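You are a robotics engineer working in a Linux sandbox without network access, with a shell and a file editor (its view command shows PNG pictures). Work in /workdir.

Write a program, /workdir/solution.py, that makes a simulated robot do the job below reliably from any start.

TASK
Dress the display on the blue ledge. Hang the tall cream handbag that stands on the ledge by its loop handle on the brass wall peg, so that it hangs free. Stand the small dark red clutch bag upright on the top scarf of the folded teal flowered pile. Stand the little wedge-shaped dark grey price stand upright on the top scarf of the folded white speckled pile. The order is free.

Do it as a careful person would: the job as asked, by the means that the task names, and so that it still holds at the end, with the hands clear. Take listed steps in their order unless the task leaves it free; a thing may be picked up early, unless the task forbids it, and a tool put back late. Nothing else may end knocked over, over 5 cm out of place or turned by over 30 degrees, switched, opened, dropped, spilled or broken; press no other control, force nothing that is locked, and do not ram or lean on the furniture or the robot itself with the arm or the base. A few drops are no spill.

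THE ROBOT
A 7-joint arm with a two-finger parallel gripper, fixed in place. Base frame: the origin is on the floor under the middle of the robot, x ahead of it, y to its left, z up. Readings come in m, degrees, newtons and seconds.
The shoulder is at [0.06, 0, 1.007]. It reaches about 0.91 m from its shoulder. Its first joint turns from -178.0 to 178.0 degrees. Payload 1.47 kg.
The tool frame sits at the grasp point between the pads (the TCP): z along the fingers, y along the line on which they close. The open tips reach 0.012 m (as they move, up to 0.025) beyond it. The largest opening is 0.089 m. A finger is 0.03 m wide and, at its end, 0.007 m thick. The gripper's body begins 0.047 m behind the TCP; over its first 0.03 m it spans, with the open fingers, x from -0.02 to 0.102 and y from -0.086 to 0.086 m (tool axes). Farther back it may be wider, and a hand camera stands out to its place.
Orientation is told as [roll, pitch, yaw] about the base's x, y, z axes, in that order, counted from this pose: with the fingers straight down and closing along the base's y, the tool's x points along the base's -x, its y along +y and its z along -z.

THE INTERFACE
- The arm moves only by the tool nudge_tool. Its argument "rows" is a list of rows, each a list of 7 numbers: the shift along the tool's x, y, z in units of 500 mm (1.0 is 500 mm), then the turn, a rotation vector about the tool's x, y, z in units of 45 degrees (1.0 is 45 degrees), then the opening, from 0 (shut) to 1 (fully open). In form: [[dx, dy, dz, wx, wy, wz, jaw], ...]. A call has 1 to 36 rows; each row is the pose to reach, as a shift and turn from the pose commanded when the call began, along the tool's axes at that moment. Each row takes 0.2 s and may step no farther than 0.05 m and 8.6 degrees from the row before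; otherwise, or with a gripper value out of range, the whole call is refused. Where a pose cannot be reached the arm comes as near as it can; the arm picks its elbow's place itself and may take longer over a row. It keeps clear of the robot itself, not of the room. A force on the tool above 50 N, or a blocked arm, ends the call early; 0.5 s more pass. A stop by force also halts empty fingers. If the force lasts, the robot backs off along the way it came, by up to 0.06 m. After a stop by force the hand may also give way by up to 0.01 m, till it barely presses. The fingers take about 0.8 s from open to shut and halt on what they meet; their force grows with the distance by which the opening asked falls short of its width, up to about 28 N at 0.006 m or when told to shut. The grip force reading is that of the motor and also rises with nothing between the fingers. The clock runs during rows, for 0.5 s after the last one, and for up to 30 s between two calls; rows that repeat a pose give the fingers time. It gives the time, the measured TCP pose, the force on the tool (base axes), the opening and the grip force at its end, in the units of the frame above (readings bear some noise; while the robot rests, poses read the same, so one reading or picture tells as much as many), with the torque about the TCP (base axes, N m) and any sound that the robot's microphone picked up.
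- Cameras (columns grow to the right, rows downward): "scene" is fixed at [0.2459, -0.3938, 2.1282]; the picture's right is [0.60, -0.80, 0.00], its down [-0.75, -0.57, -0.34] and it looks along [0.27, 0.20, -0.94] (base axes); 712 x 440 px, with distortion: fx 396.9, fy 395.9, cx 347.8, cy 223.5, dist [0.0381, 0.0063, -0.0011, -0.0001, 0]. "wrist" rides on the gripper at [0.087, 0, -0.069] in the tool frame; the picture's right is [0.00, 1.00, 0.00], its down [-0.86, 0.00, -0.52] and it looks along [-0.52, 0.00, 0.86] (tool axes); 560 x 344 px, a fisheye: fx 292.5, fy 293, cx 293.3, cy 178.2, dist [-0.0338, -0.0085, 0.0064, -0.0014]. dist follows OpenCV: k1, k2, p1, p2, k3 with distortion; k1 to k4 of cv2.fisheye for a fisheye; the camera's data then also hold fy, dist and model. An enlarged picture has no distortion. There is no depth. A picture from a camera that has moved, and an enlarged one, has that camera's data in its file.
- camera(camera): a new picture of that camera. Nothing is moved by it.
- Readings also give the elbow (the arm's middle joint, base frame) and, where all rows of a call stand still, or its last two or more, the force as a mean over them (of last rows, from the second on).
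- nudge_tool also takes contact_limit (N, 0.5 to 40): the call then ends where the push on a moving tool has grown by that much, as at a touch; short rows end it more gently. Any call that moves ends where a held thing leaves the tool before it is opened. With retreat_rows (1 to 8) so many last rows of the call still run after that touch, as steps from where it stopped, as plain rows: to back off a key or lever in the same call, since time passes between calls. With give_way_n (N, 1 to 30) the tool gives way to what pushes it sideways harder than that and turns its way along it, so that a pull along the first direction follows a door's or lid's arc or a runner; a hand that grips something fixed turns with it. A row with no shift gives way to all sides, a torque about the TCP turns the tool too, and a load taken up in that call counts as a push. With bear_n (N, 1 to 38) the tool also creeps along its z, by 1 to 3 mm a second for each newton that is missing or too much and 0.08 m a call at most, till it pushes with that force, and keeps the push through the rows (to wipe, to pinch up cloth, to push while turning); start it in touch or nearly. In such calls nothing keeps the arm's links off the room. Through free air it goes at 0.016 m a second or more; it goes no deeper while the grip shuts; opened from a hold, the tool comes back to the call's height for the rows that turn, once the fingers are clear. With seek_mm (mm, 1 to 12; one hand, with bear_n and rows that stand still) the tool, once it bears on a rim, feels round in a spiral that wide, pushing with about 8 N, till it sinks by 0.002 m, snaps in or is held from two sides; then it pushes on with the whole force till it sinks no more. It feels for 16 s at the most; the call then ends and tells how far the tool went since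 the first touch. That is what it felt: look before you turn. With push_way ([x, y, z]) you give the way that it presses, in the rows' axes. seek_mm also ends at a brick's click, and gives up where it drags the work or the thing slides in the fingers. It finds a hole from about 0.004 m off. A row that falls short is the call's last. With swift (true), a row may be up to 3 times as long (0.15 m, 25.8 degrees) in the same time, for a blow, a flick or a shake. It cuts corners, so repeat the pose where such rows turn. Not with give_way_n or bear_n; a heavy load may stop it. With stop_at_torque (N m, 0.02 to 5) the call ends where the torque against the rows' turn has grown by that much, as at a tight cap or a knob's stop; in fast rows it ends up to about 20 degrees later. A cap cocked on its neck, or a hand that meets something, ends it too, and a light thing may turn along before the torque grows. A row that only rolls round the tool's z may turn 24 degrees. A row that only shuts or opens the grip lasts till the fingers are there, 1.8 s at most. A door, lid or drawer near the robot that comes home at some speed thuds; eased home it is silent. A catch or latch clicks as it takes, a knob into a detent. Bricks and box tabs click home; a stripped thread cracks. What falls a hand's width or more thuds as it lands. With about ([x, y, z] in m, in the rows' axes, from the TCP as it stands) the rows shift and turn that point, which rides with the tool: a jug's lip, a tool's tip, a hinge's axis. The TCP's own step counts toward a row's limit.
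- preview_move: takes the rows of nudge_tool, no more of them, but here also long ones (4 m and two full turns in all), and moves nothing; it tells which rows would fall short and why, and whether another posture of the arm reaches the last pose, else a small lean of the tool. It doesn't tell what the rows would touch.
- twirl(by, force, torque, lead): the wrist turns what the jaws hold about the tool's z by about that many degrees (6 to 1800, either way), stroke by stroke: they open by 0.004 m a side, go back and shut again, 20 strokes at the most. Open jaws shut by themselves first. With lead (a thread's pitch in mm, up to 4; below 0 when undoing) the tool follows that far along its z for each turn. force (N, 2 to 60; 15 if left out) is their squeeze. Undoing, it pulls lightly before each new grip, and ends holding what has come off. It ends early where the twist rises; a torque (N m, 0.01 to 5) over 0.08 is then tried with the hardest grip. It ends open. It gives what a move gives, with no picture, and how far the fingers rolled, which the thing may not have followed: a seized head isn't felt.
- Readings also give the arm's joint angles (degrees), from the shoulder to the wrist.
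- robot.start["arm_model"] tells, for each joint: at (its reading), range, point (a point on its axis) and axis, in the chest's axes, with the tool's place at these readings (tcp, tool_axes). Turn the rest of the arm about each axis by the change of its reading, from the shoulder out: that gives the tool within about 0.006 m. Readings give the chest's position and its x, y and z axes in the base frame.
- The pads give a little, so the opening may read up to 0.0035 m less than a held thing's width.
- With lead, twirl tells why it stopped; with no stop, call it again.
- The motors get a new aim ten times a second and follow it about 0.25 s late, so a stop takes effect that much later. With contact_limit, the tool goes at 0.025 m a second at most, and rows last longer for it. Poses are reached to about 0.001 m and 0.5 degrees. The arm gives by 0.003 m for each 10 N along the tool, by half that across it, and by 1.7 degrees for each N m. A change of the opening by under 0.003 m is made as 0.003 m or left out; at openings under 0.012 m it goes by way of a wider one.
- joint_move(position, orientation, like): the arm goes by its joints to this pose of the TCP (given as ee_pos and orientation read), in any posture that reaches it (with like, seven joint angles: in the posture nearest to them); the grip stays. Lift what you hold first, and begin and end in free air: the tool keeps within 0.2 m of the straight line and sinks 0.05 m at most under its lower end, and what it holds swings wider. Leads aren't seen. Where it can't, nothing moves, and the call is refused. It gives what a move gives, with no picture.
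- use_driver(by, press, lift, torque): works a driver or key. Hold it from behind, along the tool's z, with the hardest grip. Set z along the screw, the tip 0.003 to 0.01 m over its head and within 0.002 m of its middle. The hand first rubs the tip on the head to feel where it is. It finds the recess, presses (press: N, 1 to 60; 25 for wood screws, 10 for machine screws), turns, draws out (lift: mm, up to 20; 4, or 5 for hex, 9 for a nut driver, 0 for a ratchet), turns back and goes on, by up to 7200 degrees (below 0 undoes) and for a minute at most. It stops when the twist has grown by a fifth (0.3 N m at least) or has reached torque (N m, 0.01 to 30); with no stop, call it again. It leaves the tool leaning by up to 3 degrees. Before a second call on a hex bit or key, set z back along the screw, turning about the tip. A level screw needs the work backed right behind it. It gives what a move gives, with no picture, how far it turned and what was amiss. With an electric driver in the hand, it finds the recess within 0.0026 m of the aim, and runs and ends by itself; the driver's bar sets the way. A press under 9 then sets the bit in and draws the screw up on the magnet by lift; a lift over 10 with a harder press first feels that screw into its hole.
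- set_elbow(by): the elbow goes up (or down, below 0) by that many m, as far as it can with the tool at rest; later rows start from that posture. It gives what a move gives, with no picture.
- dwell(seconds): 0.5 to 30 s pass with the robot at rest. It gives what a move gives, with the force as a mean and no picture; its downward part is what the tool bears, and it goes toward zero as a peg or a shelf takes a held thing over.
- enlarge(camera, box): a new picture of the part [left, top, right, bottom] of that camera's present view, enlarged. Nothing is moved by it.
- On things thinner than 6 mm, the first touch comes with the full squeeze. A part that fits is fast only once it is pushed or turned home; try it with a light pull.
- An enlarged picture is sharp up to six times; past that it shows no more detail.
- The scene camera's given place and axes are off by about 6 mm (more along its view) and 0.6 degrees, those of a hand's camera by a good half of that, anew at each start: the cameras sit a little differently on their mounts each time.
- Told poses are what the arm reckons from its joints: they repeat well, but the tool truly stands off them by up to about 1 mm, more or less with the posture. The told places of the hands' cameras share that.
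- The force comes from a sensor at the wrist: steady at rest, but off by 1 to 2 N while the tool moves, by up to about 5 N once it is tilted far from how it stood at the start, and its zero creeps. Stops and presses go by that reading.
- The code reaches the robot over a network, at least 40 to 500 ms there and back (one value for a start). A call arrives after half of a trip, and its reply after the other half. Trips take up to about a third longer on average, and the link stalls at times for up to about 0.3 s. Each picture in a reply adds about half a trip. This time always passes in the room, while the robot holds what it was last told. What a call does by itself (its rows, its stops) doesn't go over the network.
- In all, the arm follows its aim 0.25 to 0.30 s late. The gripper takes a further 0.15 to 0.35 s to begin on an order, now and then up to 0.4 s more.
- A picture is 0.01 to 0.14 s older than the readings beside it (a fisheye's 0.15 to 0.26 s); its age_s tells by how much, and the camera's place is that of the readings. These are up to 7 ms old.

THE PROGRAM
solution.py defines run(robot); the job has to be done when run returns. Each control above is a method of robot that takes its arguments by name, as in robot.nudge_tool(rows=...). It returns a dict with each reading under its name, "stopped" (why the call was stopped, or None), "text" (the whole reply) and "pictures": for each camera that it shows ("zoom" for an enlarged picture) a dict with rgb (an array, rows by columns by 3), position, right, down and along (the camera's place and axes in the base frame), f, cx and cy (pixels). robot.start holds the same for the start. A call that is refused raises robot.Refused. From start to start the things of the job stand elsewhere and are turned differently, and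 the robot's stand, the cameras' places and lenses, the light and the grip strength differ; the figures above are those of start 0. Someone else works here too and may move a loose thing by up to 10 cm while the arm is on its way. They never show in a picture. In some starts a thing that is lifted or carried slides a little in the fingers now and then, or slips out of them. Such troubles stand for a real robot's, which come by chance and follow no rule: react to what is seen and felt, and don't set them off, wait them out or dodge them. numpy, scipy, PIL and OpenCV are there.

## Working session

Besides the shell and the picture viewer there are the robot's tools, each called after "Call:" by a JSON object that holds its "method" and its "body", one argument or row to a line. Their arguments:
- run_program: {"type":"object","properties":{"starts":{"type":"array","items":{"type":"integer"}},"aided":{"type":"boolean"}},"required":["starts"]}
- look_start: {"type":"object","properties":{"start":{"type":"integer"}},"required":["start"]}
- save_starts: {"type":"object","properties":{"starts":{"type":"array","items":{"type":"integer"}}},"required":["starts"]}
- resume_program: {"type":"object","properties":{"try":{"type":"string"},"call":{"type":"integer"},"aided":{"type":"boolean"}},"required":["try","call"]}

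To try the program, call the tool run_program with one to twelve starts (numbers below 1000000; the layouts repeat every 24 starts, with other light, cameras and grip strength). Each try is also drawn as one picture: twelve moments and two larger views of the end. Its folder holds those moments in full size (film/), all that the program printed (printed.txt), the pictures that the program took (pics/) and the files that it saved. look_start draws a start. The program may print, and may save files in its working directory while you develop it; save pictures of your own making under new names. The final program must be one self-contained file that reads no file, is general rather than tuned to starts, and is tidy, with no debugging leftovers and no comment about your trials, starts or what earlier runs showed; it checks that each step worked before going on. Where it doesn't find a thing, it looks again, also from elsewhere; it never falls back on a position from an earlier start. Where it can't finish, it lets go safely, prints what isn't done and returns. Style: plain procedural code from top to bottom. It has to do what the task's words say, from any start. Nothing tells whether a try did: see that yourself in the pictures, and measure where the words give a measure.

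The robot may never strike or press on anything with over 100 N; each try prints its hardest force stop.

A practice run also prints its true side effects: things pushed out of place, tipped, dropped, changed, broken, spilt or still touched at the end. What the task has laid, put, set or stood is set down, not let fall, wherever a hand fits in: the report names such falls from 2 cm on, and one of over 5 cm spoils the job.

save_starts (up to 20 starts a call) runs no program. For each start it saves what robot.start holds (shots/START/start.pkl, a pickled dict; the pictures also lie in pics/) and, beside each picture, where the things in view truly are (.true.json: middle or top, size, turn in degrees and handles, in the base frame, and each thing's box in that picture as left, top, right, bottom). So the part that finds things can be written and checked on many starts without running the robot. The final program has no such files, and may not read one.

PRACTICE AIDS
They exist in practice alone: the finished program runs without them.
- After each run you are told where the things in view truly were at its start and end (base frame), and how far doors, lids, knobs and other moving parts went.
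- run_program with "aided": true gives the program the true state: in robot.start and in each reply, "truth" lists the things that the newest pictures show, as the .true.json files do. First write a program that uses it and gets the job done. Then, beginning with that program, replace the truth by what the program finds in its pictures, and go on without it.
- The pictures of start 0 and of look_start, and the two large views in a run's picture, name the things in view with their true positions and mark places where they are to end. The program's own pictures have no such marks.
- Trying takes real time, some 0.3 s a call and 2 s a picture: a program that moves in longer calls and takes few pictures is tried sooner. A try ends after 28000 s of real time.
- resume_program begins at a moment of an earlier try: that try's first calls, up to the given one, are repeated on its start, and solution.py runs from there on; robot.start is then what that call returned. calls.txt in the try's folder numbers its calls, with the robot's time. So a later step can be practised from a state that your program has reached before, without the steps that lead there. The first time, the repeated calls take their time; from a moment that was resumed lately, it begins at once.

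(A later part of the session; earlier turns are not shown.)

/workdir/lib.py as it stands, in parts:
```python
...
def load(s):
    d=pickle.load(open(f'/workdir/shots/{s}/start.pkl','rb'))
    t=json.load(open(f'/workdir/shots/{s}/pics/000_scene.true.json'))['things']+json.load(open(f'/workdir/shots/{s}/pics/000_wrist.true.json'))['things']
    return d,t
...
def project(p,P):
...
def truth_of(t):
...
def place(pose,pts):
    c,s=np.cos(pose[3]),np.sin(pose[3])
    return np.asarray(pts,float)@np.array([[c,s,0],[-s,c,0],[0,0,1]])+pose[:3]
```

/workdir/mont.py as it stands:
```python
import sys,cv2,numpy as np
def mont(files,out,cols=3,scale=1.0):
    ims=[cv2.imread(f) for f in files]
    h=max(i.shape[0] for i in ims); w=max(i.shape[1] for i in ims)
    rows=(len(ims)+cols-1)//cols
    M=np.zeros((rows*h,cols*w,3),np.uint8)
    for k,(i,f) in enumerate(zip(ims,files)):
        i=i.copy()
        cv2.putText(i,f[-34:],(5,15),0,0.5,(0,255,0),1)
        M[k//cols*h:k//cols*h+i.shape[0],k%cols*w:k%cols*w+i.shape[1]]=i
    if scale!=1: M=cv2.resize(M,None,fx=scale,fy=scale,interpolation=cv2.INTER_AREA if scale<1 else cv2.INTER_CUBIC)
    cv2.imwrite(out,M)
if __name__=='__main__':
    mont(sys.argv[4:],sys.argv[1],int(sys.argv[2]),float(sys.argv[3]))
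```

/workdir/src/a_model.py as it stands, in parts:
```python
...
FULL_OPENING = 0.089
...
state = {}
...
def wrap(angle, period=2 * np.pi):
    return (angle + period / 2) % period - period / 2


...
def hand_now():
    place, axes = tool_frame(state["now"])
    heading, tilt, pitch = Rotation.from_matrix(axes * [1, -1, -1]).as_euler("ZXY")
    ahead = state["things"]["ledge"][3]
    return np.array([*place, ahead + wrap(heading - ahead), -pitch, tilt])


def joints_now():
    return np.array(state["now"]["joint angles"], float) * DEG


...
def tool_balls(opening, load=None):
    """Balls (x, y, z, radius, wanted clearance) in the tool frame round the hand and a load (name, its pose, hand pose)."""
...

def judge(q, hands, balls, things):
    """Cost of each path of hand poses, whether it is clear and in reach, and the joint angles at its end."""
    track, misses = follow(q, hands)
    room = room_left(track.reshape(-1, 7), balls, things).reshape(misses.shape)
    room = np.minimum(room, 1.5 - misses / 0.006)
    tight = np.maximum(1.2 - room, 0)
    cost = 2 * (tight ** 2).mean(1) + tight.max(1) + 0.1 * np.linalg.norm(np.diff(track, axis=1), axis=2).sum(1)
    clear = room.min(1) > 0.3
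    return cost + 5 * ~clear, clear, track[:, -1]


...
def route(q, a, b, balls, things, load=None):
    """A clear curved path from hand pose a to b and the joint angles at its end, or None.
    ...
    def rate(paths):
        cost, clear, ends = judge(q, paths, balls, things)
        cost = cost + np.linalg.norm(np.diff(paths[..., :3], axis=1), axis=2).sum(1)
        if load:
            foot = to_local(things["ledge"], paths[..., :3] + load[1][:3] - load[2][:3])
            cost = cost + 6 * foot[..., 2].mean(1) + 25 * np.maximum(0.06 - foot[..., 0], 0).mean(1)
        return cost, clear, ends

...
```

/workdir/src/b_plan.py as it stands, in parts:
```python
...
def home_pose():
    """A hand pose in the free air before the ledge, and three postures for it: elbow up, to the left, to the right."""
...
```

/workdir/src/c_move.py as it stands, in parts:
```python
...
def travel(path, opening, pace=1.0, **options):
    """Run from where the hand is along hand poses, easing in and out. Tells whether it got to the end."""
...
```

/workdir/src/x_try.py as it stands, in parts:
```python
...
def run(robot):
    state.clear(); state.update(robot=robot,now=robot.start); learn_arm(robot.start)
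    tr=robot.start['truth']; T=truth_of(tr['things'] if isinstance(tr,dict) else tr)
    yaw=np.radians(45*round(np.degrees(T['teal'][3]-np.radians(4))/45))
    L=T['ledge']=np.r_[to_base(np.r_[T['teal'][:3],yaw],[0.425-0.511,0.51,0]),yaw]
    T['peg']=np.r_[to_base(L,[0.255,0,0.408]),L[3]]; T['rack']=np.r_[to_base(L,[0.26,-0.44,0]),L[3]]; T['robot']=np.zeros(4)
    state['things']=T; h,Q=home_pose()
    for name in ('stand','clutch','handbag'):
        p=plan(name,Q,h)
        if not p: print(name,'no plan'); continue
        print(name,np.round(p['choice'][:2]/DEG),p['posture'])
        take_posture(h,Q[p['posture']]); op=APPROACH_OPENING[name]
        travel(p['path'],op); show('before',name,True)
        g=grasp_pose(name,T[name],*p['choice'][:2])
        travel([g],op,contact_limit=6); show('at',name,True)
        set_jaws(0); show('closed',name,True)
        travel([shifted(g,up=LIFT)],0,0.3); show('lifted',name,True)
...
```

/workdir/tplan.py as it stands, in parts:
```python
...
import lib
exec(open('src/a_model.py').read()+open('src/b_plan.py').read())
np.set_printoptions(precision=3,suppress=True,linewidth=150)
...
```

Call:
{"method": "run_program", "body": {
  "starts": [3],
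  "aided": true
}}

```text
start 3: the program ran to its end; ended at 23 s after 14 calls; force stops 0; side effects: none; picture: runs/007_start3/film.png
truly, at the start (base frame, m): handbag middle [0.495, 0.131, 1.048], turned 60.0 degrees; brass scarf peg top [0.76, 0.05, 1.28], turned 0.0 degrees; price stand middle [0.773, -0.208, 0.886], turned -112.0 degrees; folded scarf middle [0.53, -0.605, 0.885], turned -2.0 degrees; clutch bag middle [0.603, -0.096, 0.92], turned -8.0 degrees; folded scarf middle [0.511, -0.46, 0.905], turned 4.0 degrees
truly, at the end (base frame, m): handbag middle [0.495, 0.131, 1.048], turned 60.0 degrees; brass scarf peg top [0.76, 0.05, 1.28], turned 0.0 degrees; price stand middle [0.773, -0.208, 0.886], turned -112.0 degrees; folded scarf middle [0.53, -0.605, 0.885], turned -2.0 degrees; clutch bag middle [0.603, -0.096, 0.92], turned -8.0 degrees; folded scarf middle [0.511, -0.46, 0.905], turned 4.0 degrees
[ 0.36 -0.14  1.31 -0.44  0.52  0.  ] [[-25.   -37.98   0.01 103.5    0.    84.48   0.01]
 [-61.1  -40.9   14.84 102.63  20.61  88.41 -17.61]
 [ 11.09 -40.91 -14.83 102.63 -20.6   88.41  17.63]] [-28.4 -10.5  -4.2  56.9  -1.1 133.5 146.8]
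direct refused [-25.   -37.98   0.01 103.5    0.    84.48   0.01] it found no way there; nothing moved
roll ok [-27.37 -10.57  -4.91  56.96  -1.24 133.56  -8.05] [-22.3, -10.6, -8.4, 56.9, -2.2, 133.6, -7.1] 4.3
direct2 refused [-25.   -37.98   0.01 103.5    0.    84.48   0.01] it found no way there; nothing moved
nudged [-24.9, -37.8, 0.0, 103.2, -0.1, 84.7, 0.2] None
p0 ok [-25.   -37.98   0.01 103.5    0.    84.48   0.01] [-24.9, -38.0, -0.1, 103.5, -0.1, 84.5, 0.2] 8.0
p1 ok [-61.1  -40.9   14.84 102.63  20.61  88.41 -17.61] [-57.8, -40.3, 13.7, 102.6, 18.6, 87.8, -15.9] 9.7
p0 ok [-25.   -37.98   0.01 103.5    0.    84.48   0.01] [-24.2, -37.8, -0.3, 103.4, -0.5, 84.5, 0.5] 11.4
p2 ok [ 11.09 -40.91 -14.83 102.63 -20.6   88.41  17.63] [9.5, -40.7, -14.3, 102.8, -19.7, 88.0, 16.9] 13.1
p0 ok [-25.   -37.98   0.01 103.5    0.    84.48   0.01] [-24.2, -37.9, -0.3, 103.4, -0.5, 84.5, 0.5] 14.8
(0.38, 0.3, 30) ok [-25.   -29.98   0.02  98.86   0.    81.11   0.02] [-23.8, -29.7, -0.7, 98.4, -0.6, 81.4, 0.6] 16.1
(0.38, 0.3, 45) ok [-25.   -41.96   0.02 116.17   0.    60.79   0.02] [-23.8, -41.8, -0.5, 116.0, -1.0, 60.9, 0.7] 17.5
(0.42, 0.3, 45) ok [-25.   -35.09   0.02 112.4    0.    57.68   0.02] [-23.6, -34.9, -0.8, 112.1, -1.0, 58.1, 0.8] 18.7
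(0.42, 0.33, 60) ok [-25.   -41.84   0.02 122.11   0.    39.72   0.02] [-23.7, -41.9, -0.8, 122.2, -1.5, 39.6, 1.0] 20.1
(0.3, 0.3, 10) ok [-25.   -24.36   0.02  83.7    0.01 110.65   0.02] [-22.9, -24.5, -1.1, 83.8, -0.7, 110.5, 0.8] 22.6
```

```bash
cd /workdir && python3 - <<'E'
s=open('src/a_model.py').read()
s=s.replace('''    ahead = state["things"]["ledge"][3]
    return np.array([*place, ahead + wrap(heading - ahead), -pitch, tilt])''','''    wound = np.arctan2(place[1], place[0]) - joints_now()[6]  # the heading counts whole turns of the last joint
    return np.array([*place, wound + wrap(heading - wound), -pitch, tilt])''')
s=s.replace('''def judge(q, hands, balls, things):
    """Cost of each path of hand poses, whether it is clear and in reach, and the joint angles at its end."""''','''def judge(q, hands, balls, things, started=False):
    """Cost of each path of hand poses, whether it is clear and in reach, and the joint angles at its end.

    A path that has started in a tight spot only has to get no tighter."""''')
s=s.replace("    clear = room.min(1) > 0.3\n","    clear = room.min(1) > (np.minimum(0.3, room[:, 0] - 0.05) if started else 0.3)\n")
s=s.replace("judge(q, paths, balls, things)\n","judge(q, paths, balls, things, True)\n")
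open('src/a_model.py','w').write(s)
s=open('src/x_try.py').read()
s=s.replace("h,Q=home_pose()\n","h,Q=home_pose()\n    travel(route(joints_now(),hand_now(),h,tool_balls(FULL_OPENING),T)[0],FULL_OPENING); print(state['now']['joint angles'])\n")
open('src/x_try.py','w').write(s)
E
cat src/a_model.py src/b_plan.py src/c_move.py src/x_try.py > solution.py
```

```text
(no output)
```

Call:
{"method": "run_program", "body": {
  "starts": [3],
  "aided": true
}}

```text
start 3: the program ran to its end; ended at 147 s after 68 calls; force stops 0; side effects: scarf red was pushed out of place; picture: runs/008_start3/film.png
truly, at the start (base frame, m): handbag middle [0.495, 0.131, 1.048], turned 60.0 degrees; brass scarf peg top [0.76, 0.05, 1.28], turned 0.0 degrees; price stand middle [0.773, -0.208, 0.886], turned -112.0 degrees; folded scarf middle [0.53, -0.605, 0.885], turned -2.0 degrees; clutch bag middle [0.603, -0.096, 0.92], turned -8.0 degrees; folded scarf middle [0.511, -0.46, 0.905], turned 4.0 degrees
truly, at the end (base frame, m): handbag middle [0.763, 0.091, 1.043], turned 84.0 degrees; brass scarf peg top [0.76, 0.05, 1.28], turned 0.0 degrees; price stand middle [0.736, -0.215, 0.886], turned -115.0 degrees; folded scarf middle [0.531, -0.605, 0.885], turned -2.0 degrees; clutch bag middle [0.51, -0.467, 0.96], turned -3.0 degrees; folded scarf middle [0.511, -0.46, 0.905], turned 4.0 degrees; tote bag middle [0.63, -0.35, 1.664], turned -49.0 degrees
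7, -0.0962, 0.9657] F [0.1, -0.2, -2.1] M [0.03, -0.01, 0.01] 0.0413 24.2 None [([0.604, -0.095, 0.942], -11.0, 6)] []
carried 93.9 [0.5163, -0.4597, 1.0066] F [0.0, -0.4, -2.0] M [0.06, -0.01, 0.0] 0.0389 25.7 None [([0.512, -0.46, 0.982], 1.0, 10)] []
over 96.0 [0.5164, -0.4597, 1.007] F [-0.2, -0.4, -1.9] M [0.05, -0.03, 0.0] 0.0389 25.7 None [([0.512, -0.459, 0.982], 1.0, 10)] []
down 98.6 [0.5158, -0.4593, 0.9877] F [0.0, 0.2, -1.3] M [0.05, 0.02, 0.0] 0.0389 25.8 stopped in row 4: the force on the tool changed by as much as was asked; the commanded pose now lies on the row's line, as far along as the tool got [([0.511, -0.459, 0.964], 1.0, 10)] []
open 101.0 [0.5159, -0.46, 0.9884] F [0.1, -0.4, -0.2] M [0.06, 0.0, 0.01] 0.0691 0.0 None [([0.51, -0.467, 0.96], -3.0, 0)] []
away 103.7 [0.5064, -0.4603, 1.0833] F [-0.2, -0.5, -0.1] M [0.08, -0.03, 0.03] 0.0691 0.0 None [([0.51, -0.467, 0.96], -3.0, 0)] []
home 109.3 [0.3594, -0.1385, 1.3065] F [0.1, -0.6, -0.1] M [0.08, 0.0, 0.03] 0.0691 0.0 None [([0.51, -0.467, 0.96], -3.0, 0)] []
handbag [ 0. 85.] 1
before 120.2 [0.4823, 0.1084, 1.2836] F [0.3, 0.2, -0.2] M [0.03, -0.02, 0.03] 0.0552 0.0 None [([0.495, 0.131, 1.048], 60.0, 0)] []
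at 124.1 [0.4923, 0.1263, 1.2206] F [0.6, -0.1, -0.2] M [0.03, -0.01, 0.09] 0.0552 0.0 None [([0.495, 0.131, 1.048], 60.0, 0)] []
closed 126.7 [0.4923, 0.126, 1.2214] F [0.2, -0.5, -0.2] M [0.02, -0.06, 0.06] 0.0079 27.6 None [([0.495, 0.131, 1.048], 60.0, 0)] []
lifted 128.6 [0.4917, 0.1256, 1.2433] F [0.6, 0.0, -3.7] M [0.03, -0.02, 0.06] 0.0079 28.0 None [([0.496, 0.131, 1.07], 60.0, 0)] []
carried 133.3 [0.6484, 0.0451, 1.3151] F [0.3, -0.1, -0.2] M [0.05, -0.01, 0.03] 0.0 22.7 stopped in row 16: the held thing left the tool; the commanded pose is now the measured one [([0.763, 0.091, 1.043], 84.0, 29)] []
over 139.2 [0.7424, 0.0448, 1.3162] F [0.6, 0.2, -0.3] M [0.05, -0.01, 0.07] 0.0 22.6 None [([0.763, 0.091, 1.043], 84.0, 29)] []
down 141.5 [0.7423, 0.0445, 1.303] F [1.3, 0.3, 0.8] M [0.05, -0.02, 0.08] 0.0 22.4 stopped in row 3: the force on the tool changed by as much as was asked; the commanded pose now lies on the row's line, as far along as the tool got [([0.763, 0.091, 1.043], 84.0, 29)] []
open 144.1 [0.7421, 0.0448, 1.3035] F [-0.3, 0.9, 1.5] M [0.03, -0.02, 0.11] 0.0295 0.1 None [([0.763, 0.091, 1.043], 84.0, 29)] []
away 146.7 [0.7104, -0.0293, 1.3379] F [0.6, 0.0, -0.1] M [0.02, 0.01, 0.08] 0.03 0.0 None [([0.763, 0.091, 1.043], 84.0, 29)] []
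no way home
```

```bash
cd /workdir; head -14 $(ls -d runs/*_start3 | tail -1)/printed.txt
```

```text
[5.5, -40.1, -12.8, 102.9, -17.4, 87.2, 14.7]
stand [90. 30.] 0
before 16.3 [0.7645, -0.2049, 0.9786] F [0.2, -0.4, 0.4] M [0.07, 0.04, 0.02] 0.0888 0.1 None [([0.773, -0.208, 0.886], -112.0, 0)] []
at 20.8 [0.7688, -0.2056, 0.898] F [0.0, -0.3, 0.1] M [0.05, 0.0, 0.02] 0.0888 0.1 None [([0.773, -0.208, 0.886], -112.0, 0)] []
closed 23.8 [0.7688, -0.2055, 0.8982] F [-0.3, -0.1, 0.2] M [0.01, -0.04, 0.03] 0.066 27.0 None [([0.773, -0.208, 0.886], -112.0, 0)] []
lifted 25.7 [0.7682, -0.2068, 0.9216] F [0.0, 0.2, -0.9] M [-0.02, -0.01, -0.02] 0.066 27.7 None [([0.773, -0.209, 0.909], -112.0, 0)] []
carried 29.7 [0.6929, -0.2202, 0.9387] F [0.0, -0.4, 0.4] M [0.06, 0.01, 0.02] 0.0 17.6 stopped in row 10: the held thing left the tool; the commanded pose is now the measured one [([0.736, -0.215, 0.886], -115.0, 0)] []
over 50.0 [0.5274, -0.6014, 0.9407] F [0.1, -0.2, 0.1] M [0.02, 0.01, 0.01] 0.0 22.2 None [([0.736, -0.215, 0.886], -115.0, 0)] []
down 52.8 [0.5275, -0.6018, 0.9187] F [-0.1, -0.2, 0.4] M [0.05, -0.01, 0.02] 0.0 22.4 stopped in row 4: the force on the tool changed by as much as was asked; the commanded pose now lies on the row's line, as far along as the tool got [([0.736, -0.215, 0.886], -115.0, 0)] []
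open 55.0 [0.5274, -0.602, 0.9192] F [-0.4, -0.9, 1.1] M [0.04, -0.03, 0.02] 0.03 0.1 None [([0.736, -0.215, 0.886], -115.0, 0)] []
away 57.8 [0.5143, -0.5848, 1.0131] F [-0.3, -0.4, 0.0] M [0.05, -0.05, 0.02] 0.03 0.2 None [([0.736, -0.215, 0.886], -115.0, 0)] []
home 64.2 [0.3598, -0.1378, 1.305] F [0.0, -0.5, -0.1] M [0.07, -0.02, 0.04] 0.03 0.0 None [([0.736, -0.215, 0.886], -115.0, 0)] []
clutch [ 0. 14.] 0
before 72.3 [0.6073, -0.0972, 1.0347] F [0.1, 0.1, -0.2] M [-0.01, 0.0, -0.01] 0.0888 0.1 None [([0.603, -0.096, 0.92], -8.0, 0)] []
```

View /workdir/runs/008_start3/film.png

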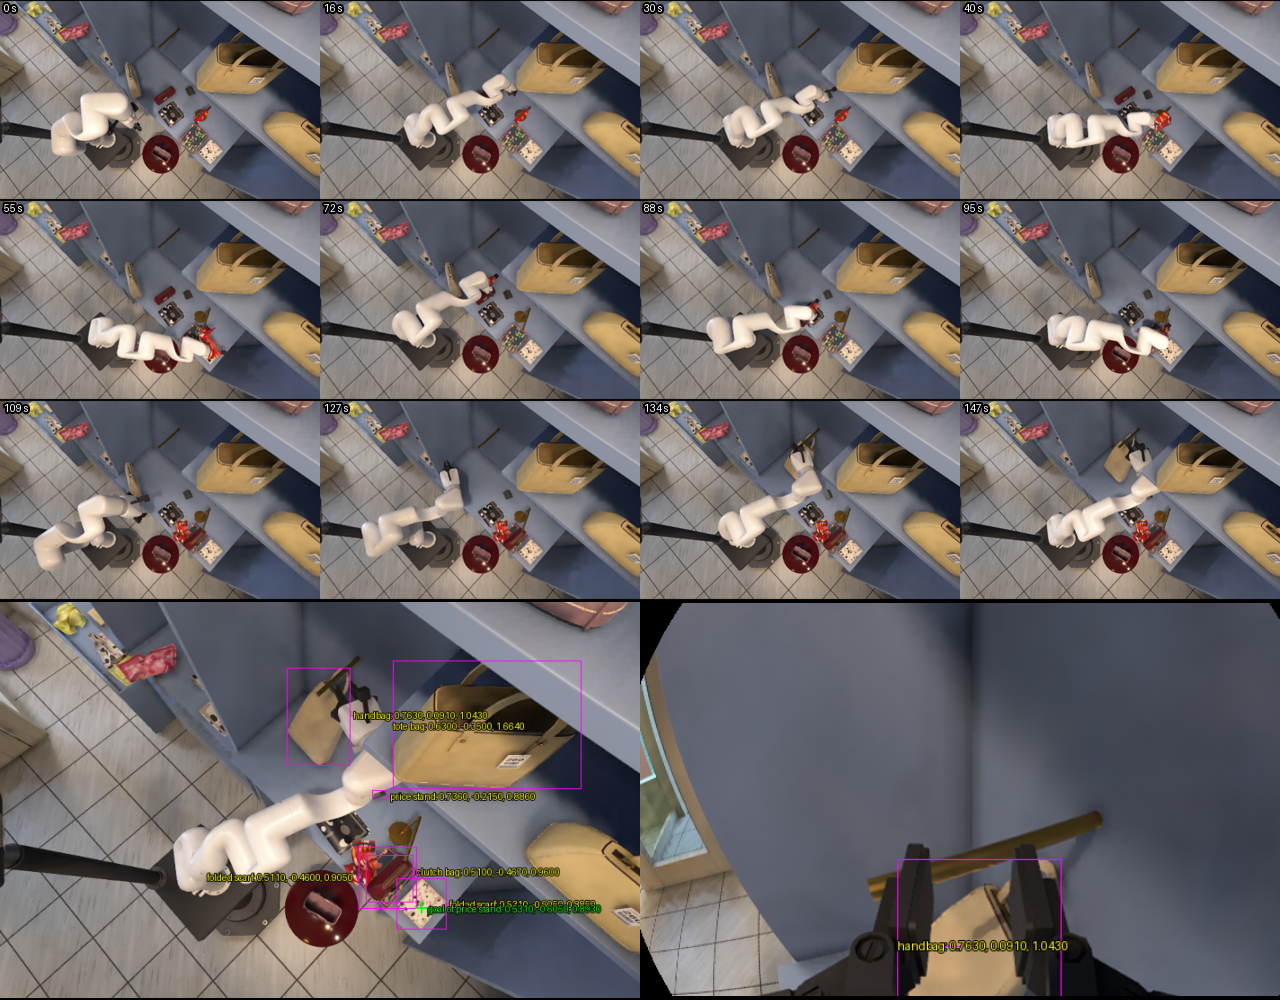

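```bash
cd /workdir && sed -n 15,17p runs/008_start3/printed.txt; cd runs/008_start3/pics; ls *.png | tr '\n' ' '; f=($(ls *wrist.png)); python3 /workdir/mont.py /workdir/v/b.png 3 0.85 ${f[1]} ${f[3]} ${f[11]} ${f[14]} ${f[15]} ${f[21]} ${f[22]} ${f[24]} ${f[25]}
```

```text
at 77.3 [0.6073, -0.0965, 0.9436] F [-0.2, -0.2, 0.0] M [0.03, -0.03, 0.01] 0.0888 0.1 None [([0.603, -0.096, 0.92], -8.0, 0)] []
closed 80.0 [0.6073, -0.097, 0.9465] F [0.5, -0.5, -0.1] M [0.06, 0.02, 0.02] 0.0464 23.6 stopped in row 2: the held thing left the tool; the commanded pose is now the measured one [([0.604, -0.095, 0.923], -10.0, 4)] []
lifted 82.0 [0.6077, -0.0962, 0.9657] F [0.1, -0.2, -2.1] M [0.03, -0.01, 0.01] 0.0413 24.2 None [([0.604, -0.095, 0.942], -11.0, 6)] []
000_scene.png 000_wrist.png 007_wrist.png 009_wrist.png 012_wrist.png 014_wrist.png 017_wrist.png 018_scene.png 023_wrist.png 025_wrist.png 027_wrist.png 030_wrist.png 033_wrist.png 037_wrist.png 039_wrist.png 042_wrist.png 044_wrist.png 049_wrist.png 050_scene.png 052_wrist.png 054_wrist.png 057_wrist.png 059_wrist.png 062_wrist.png 066_wrist.png 068_wrist.png 071_wrist.png 073_wrist.png 075_wrist.png 077_scene.png 079_wrist.png 082_wrist.png 084_wrist.png 086_wrist.png 
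```

View /workdir/v/b.png

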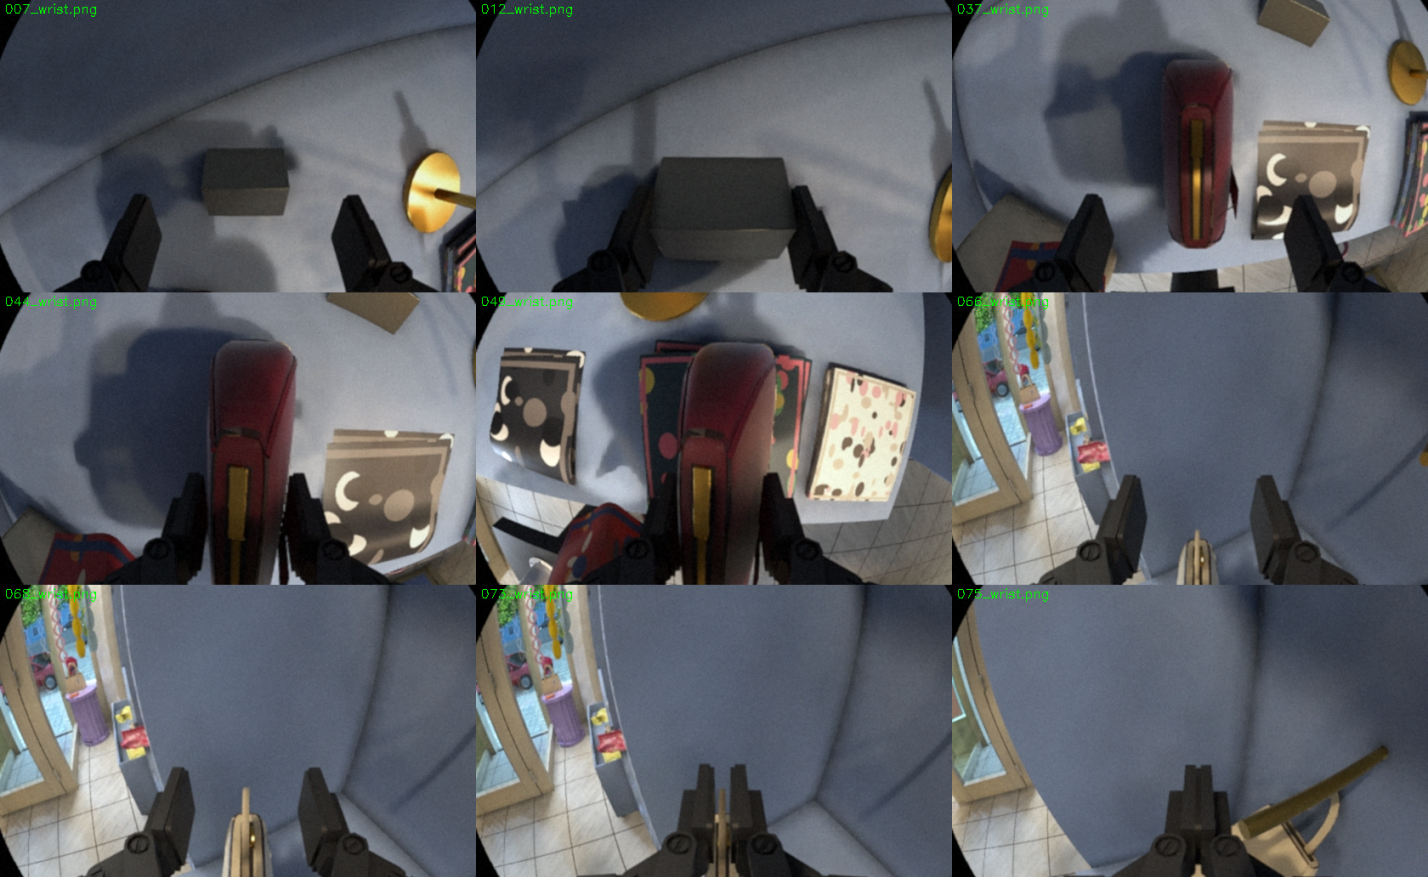

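```bash
cd /workdir && cat > colstat.py <<'E'
from lib import *
import glob
np.set_printoptions(precision=2,suppress=True,linewidth=170)
rng=np.random.default_rng(0)
def feats(p):
    im=np.log(cv2.GaussianBlur(p['rgb'].astype(np.float32),(0,0),0.8)+10)
    f=np.dstack([im[...,0]-im[...,2],im[...,1]-(im[...,0]+im[...,2])/2,im.mean(2)])
    s=f[::3,::3].reshape(-1,3); s=s[s[:,2]>3.6]; s=s[s[:,0]<np.percentile(s[:,0],50)]
    ref=np.array([np.median(s[:,0]),np.median(s[:,1]),np.percentile(s[:,2],80)])
    return f-ref,ref
pts={'handbag':lambda n:rng.uniform([-.06,-.005,.05],[.06,.005,.22],(n,3)),'clutch':lambda n:rng.uniform([-.05,-.01,.02],[.05,.01,.06],(n,3)),
'stand':lambda n:rng.uniform([-.012,-.006,.008],[.012,.006,.014],(n,3)),'teal':lambda n:rng.uniform([-.06,-.04,.04],[.02,.04,.04],(n,3)),'white':lambda n:rng.uniform([-.04,-.03,.02],[.04,.03,.02],(n,3)),
'ledge':lambda n:rng.uniform([.25,-.38,0],[.41,.2,0],(n,3))}
for cam in ('scene','wrist'):
    acc={k:[] for k in pts}; refs=[]
    for s in range(40):
        d,t=load(s); T=truth_of(t); p=d['pictures'][cam]; f,ref=feats(p); refs.append(ref)
        for k in pts:
            if k not in T: continue
            uv=project(p,place(T[k],pts[k](200))).astype(int); ok=(uv>=0).all(1)&(uv[:,0]<f.shape[1])&(uv[:,1]<f.shape[0])
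            acc[k].append(f[uv[ok,1],uv[ok,0]])
    print(cam,'ref',np.percentile(refs,[0,50,100],axis=0).T.ravel())
    for k,v in acc.items():
        v=np.vstack(v); print(' %8s'%k,*np.percentile(v,[5,25,50,75,95],axis=0).T)
E
python3 colstat.py
```

```text
scene ref [-0.3  -0.16 -0.01 -0.11 -0.05 -0.03  4.51  4.95  5.3 ]
  handbag [0.42 0.5  0.55 0.62 0.68] [0.04 0.06 0.08 0.08 0.1 ] [-0.74 -0.4  -0.16  0.03  0.32]
   clutch [0.61 0.81 0.88 0.95 1.04] [-0.5  -0.43 -0.29 -0.16  0.05] [-1.29 -1.12 -0.95 -0.73 -0.54]
    stand [0.15 0.19 0.23 0.32 0.52] [0.01 0.03 0.04 0.05 0.06] [-1.05 -0.93 -0.8  -0.67 -0.45]
     teal [-0.01  0.09  0.31  0.54  0.77] [-0.16  0.03  0.11  0.17  0.24] [-0.64 -0.51 -0.33 -0.07  0.25]
    white [0.26 0.33 0.38 0.45 0.52] [-0.01  0.04  0.06  0.07  0.09] [-0.1   0.25  0.37  0.56  0.7 ]
    ledge [-0.04  0.02  0.05  0.09  0.25] [-0.01 -0.    0.01  0.01  0.04] [-0.49 -0.28 -0.17 -0.02  0.11]
wrist ref [-0.32 -0.22 -0.15 -0.08 -0.05 -0.02  4.42  4.73  5.03]
  handbag [0.37 0.51 0.56 0.61 0.67] [0.04 0.07 0.08 0.09 0.1 ] [-0.42 -0.09  0.09  0.22  0.36]
   clutch [0.71 0.81 0.89 0.99 1.08] [-0.51 -0.44 -0.38 -0.28  0.01] [-1.06 -0.91 -0.79 -0.68 -0.45]
    stand [0.2  0.24 0.33 0.44 0.65] [0.02 0.04 0.05 0.07 0.08] [-0.9  -0.69 -0.45 -0.33  0.05]
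     teal [-0.2  -0.    0.35  0.61  0.84] [-0.17  0.04  0.17  0.21  0.28] [-0.59 -0.47 -0.23  0.06  0.31]
    white [0.29 0.39 0.43 0.48 0.55] [0.   0.04 0.06 0.07 0.08] [0.08 0.51 0.61 0.68 0.77]
    ledge [0.03 0.07 0.11 0.25 0.62] [-0.01  0.01  0.01  0.03  0.09] [-1.28 -0.13  0.05  0.16  0.26]
```

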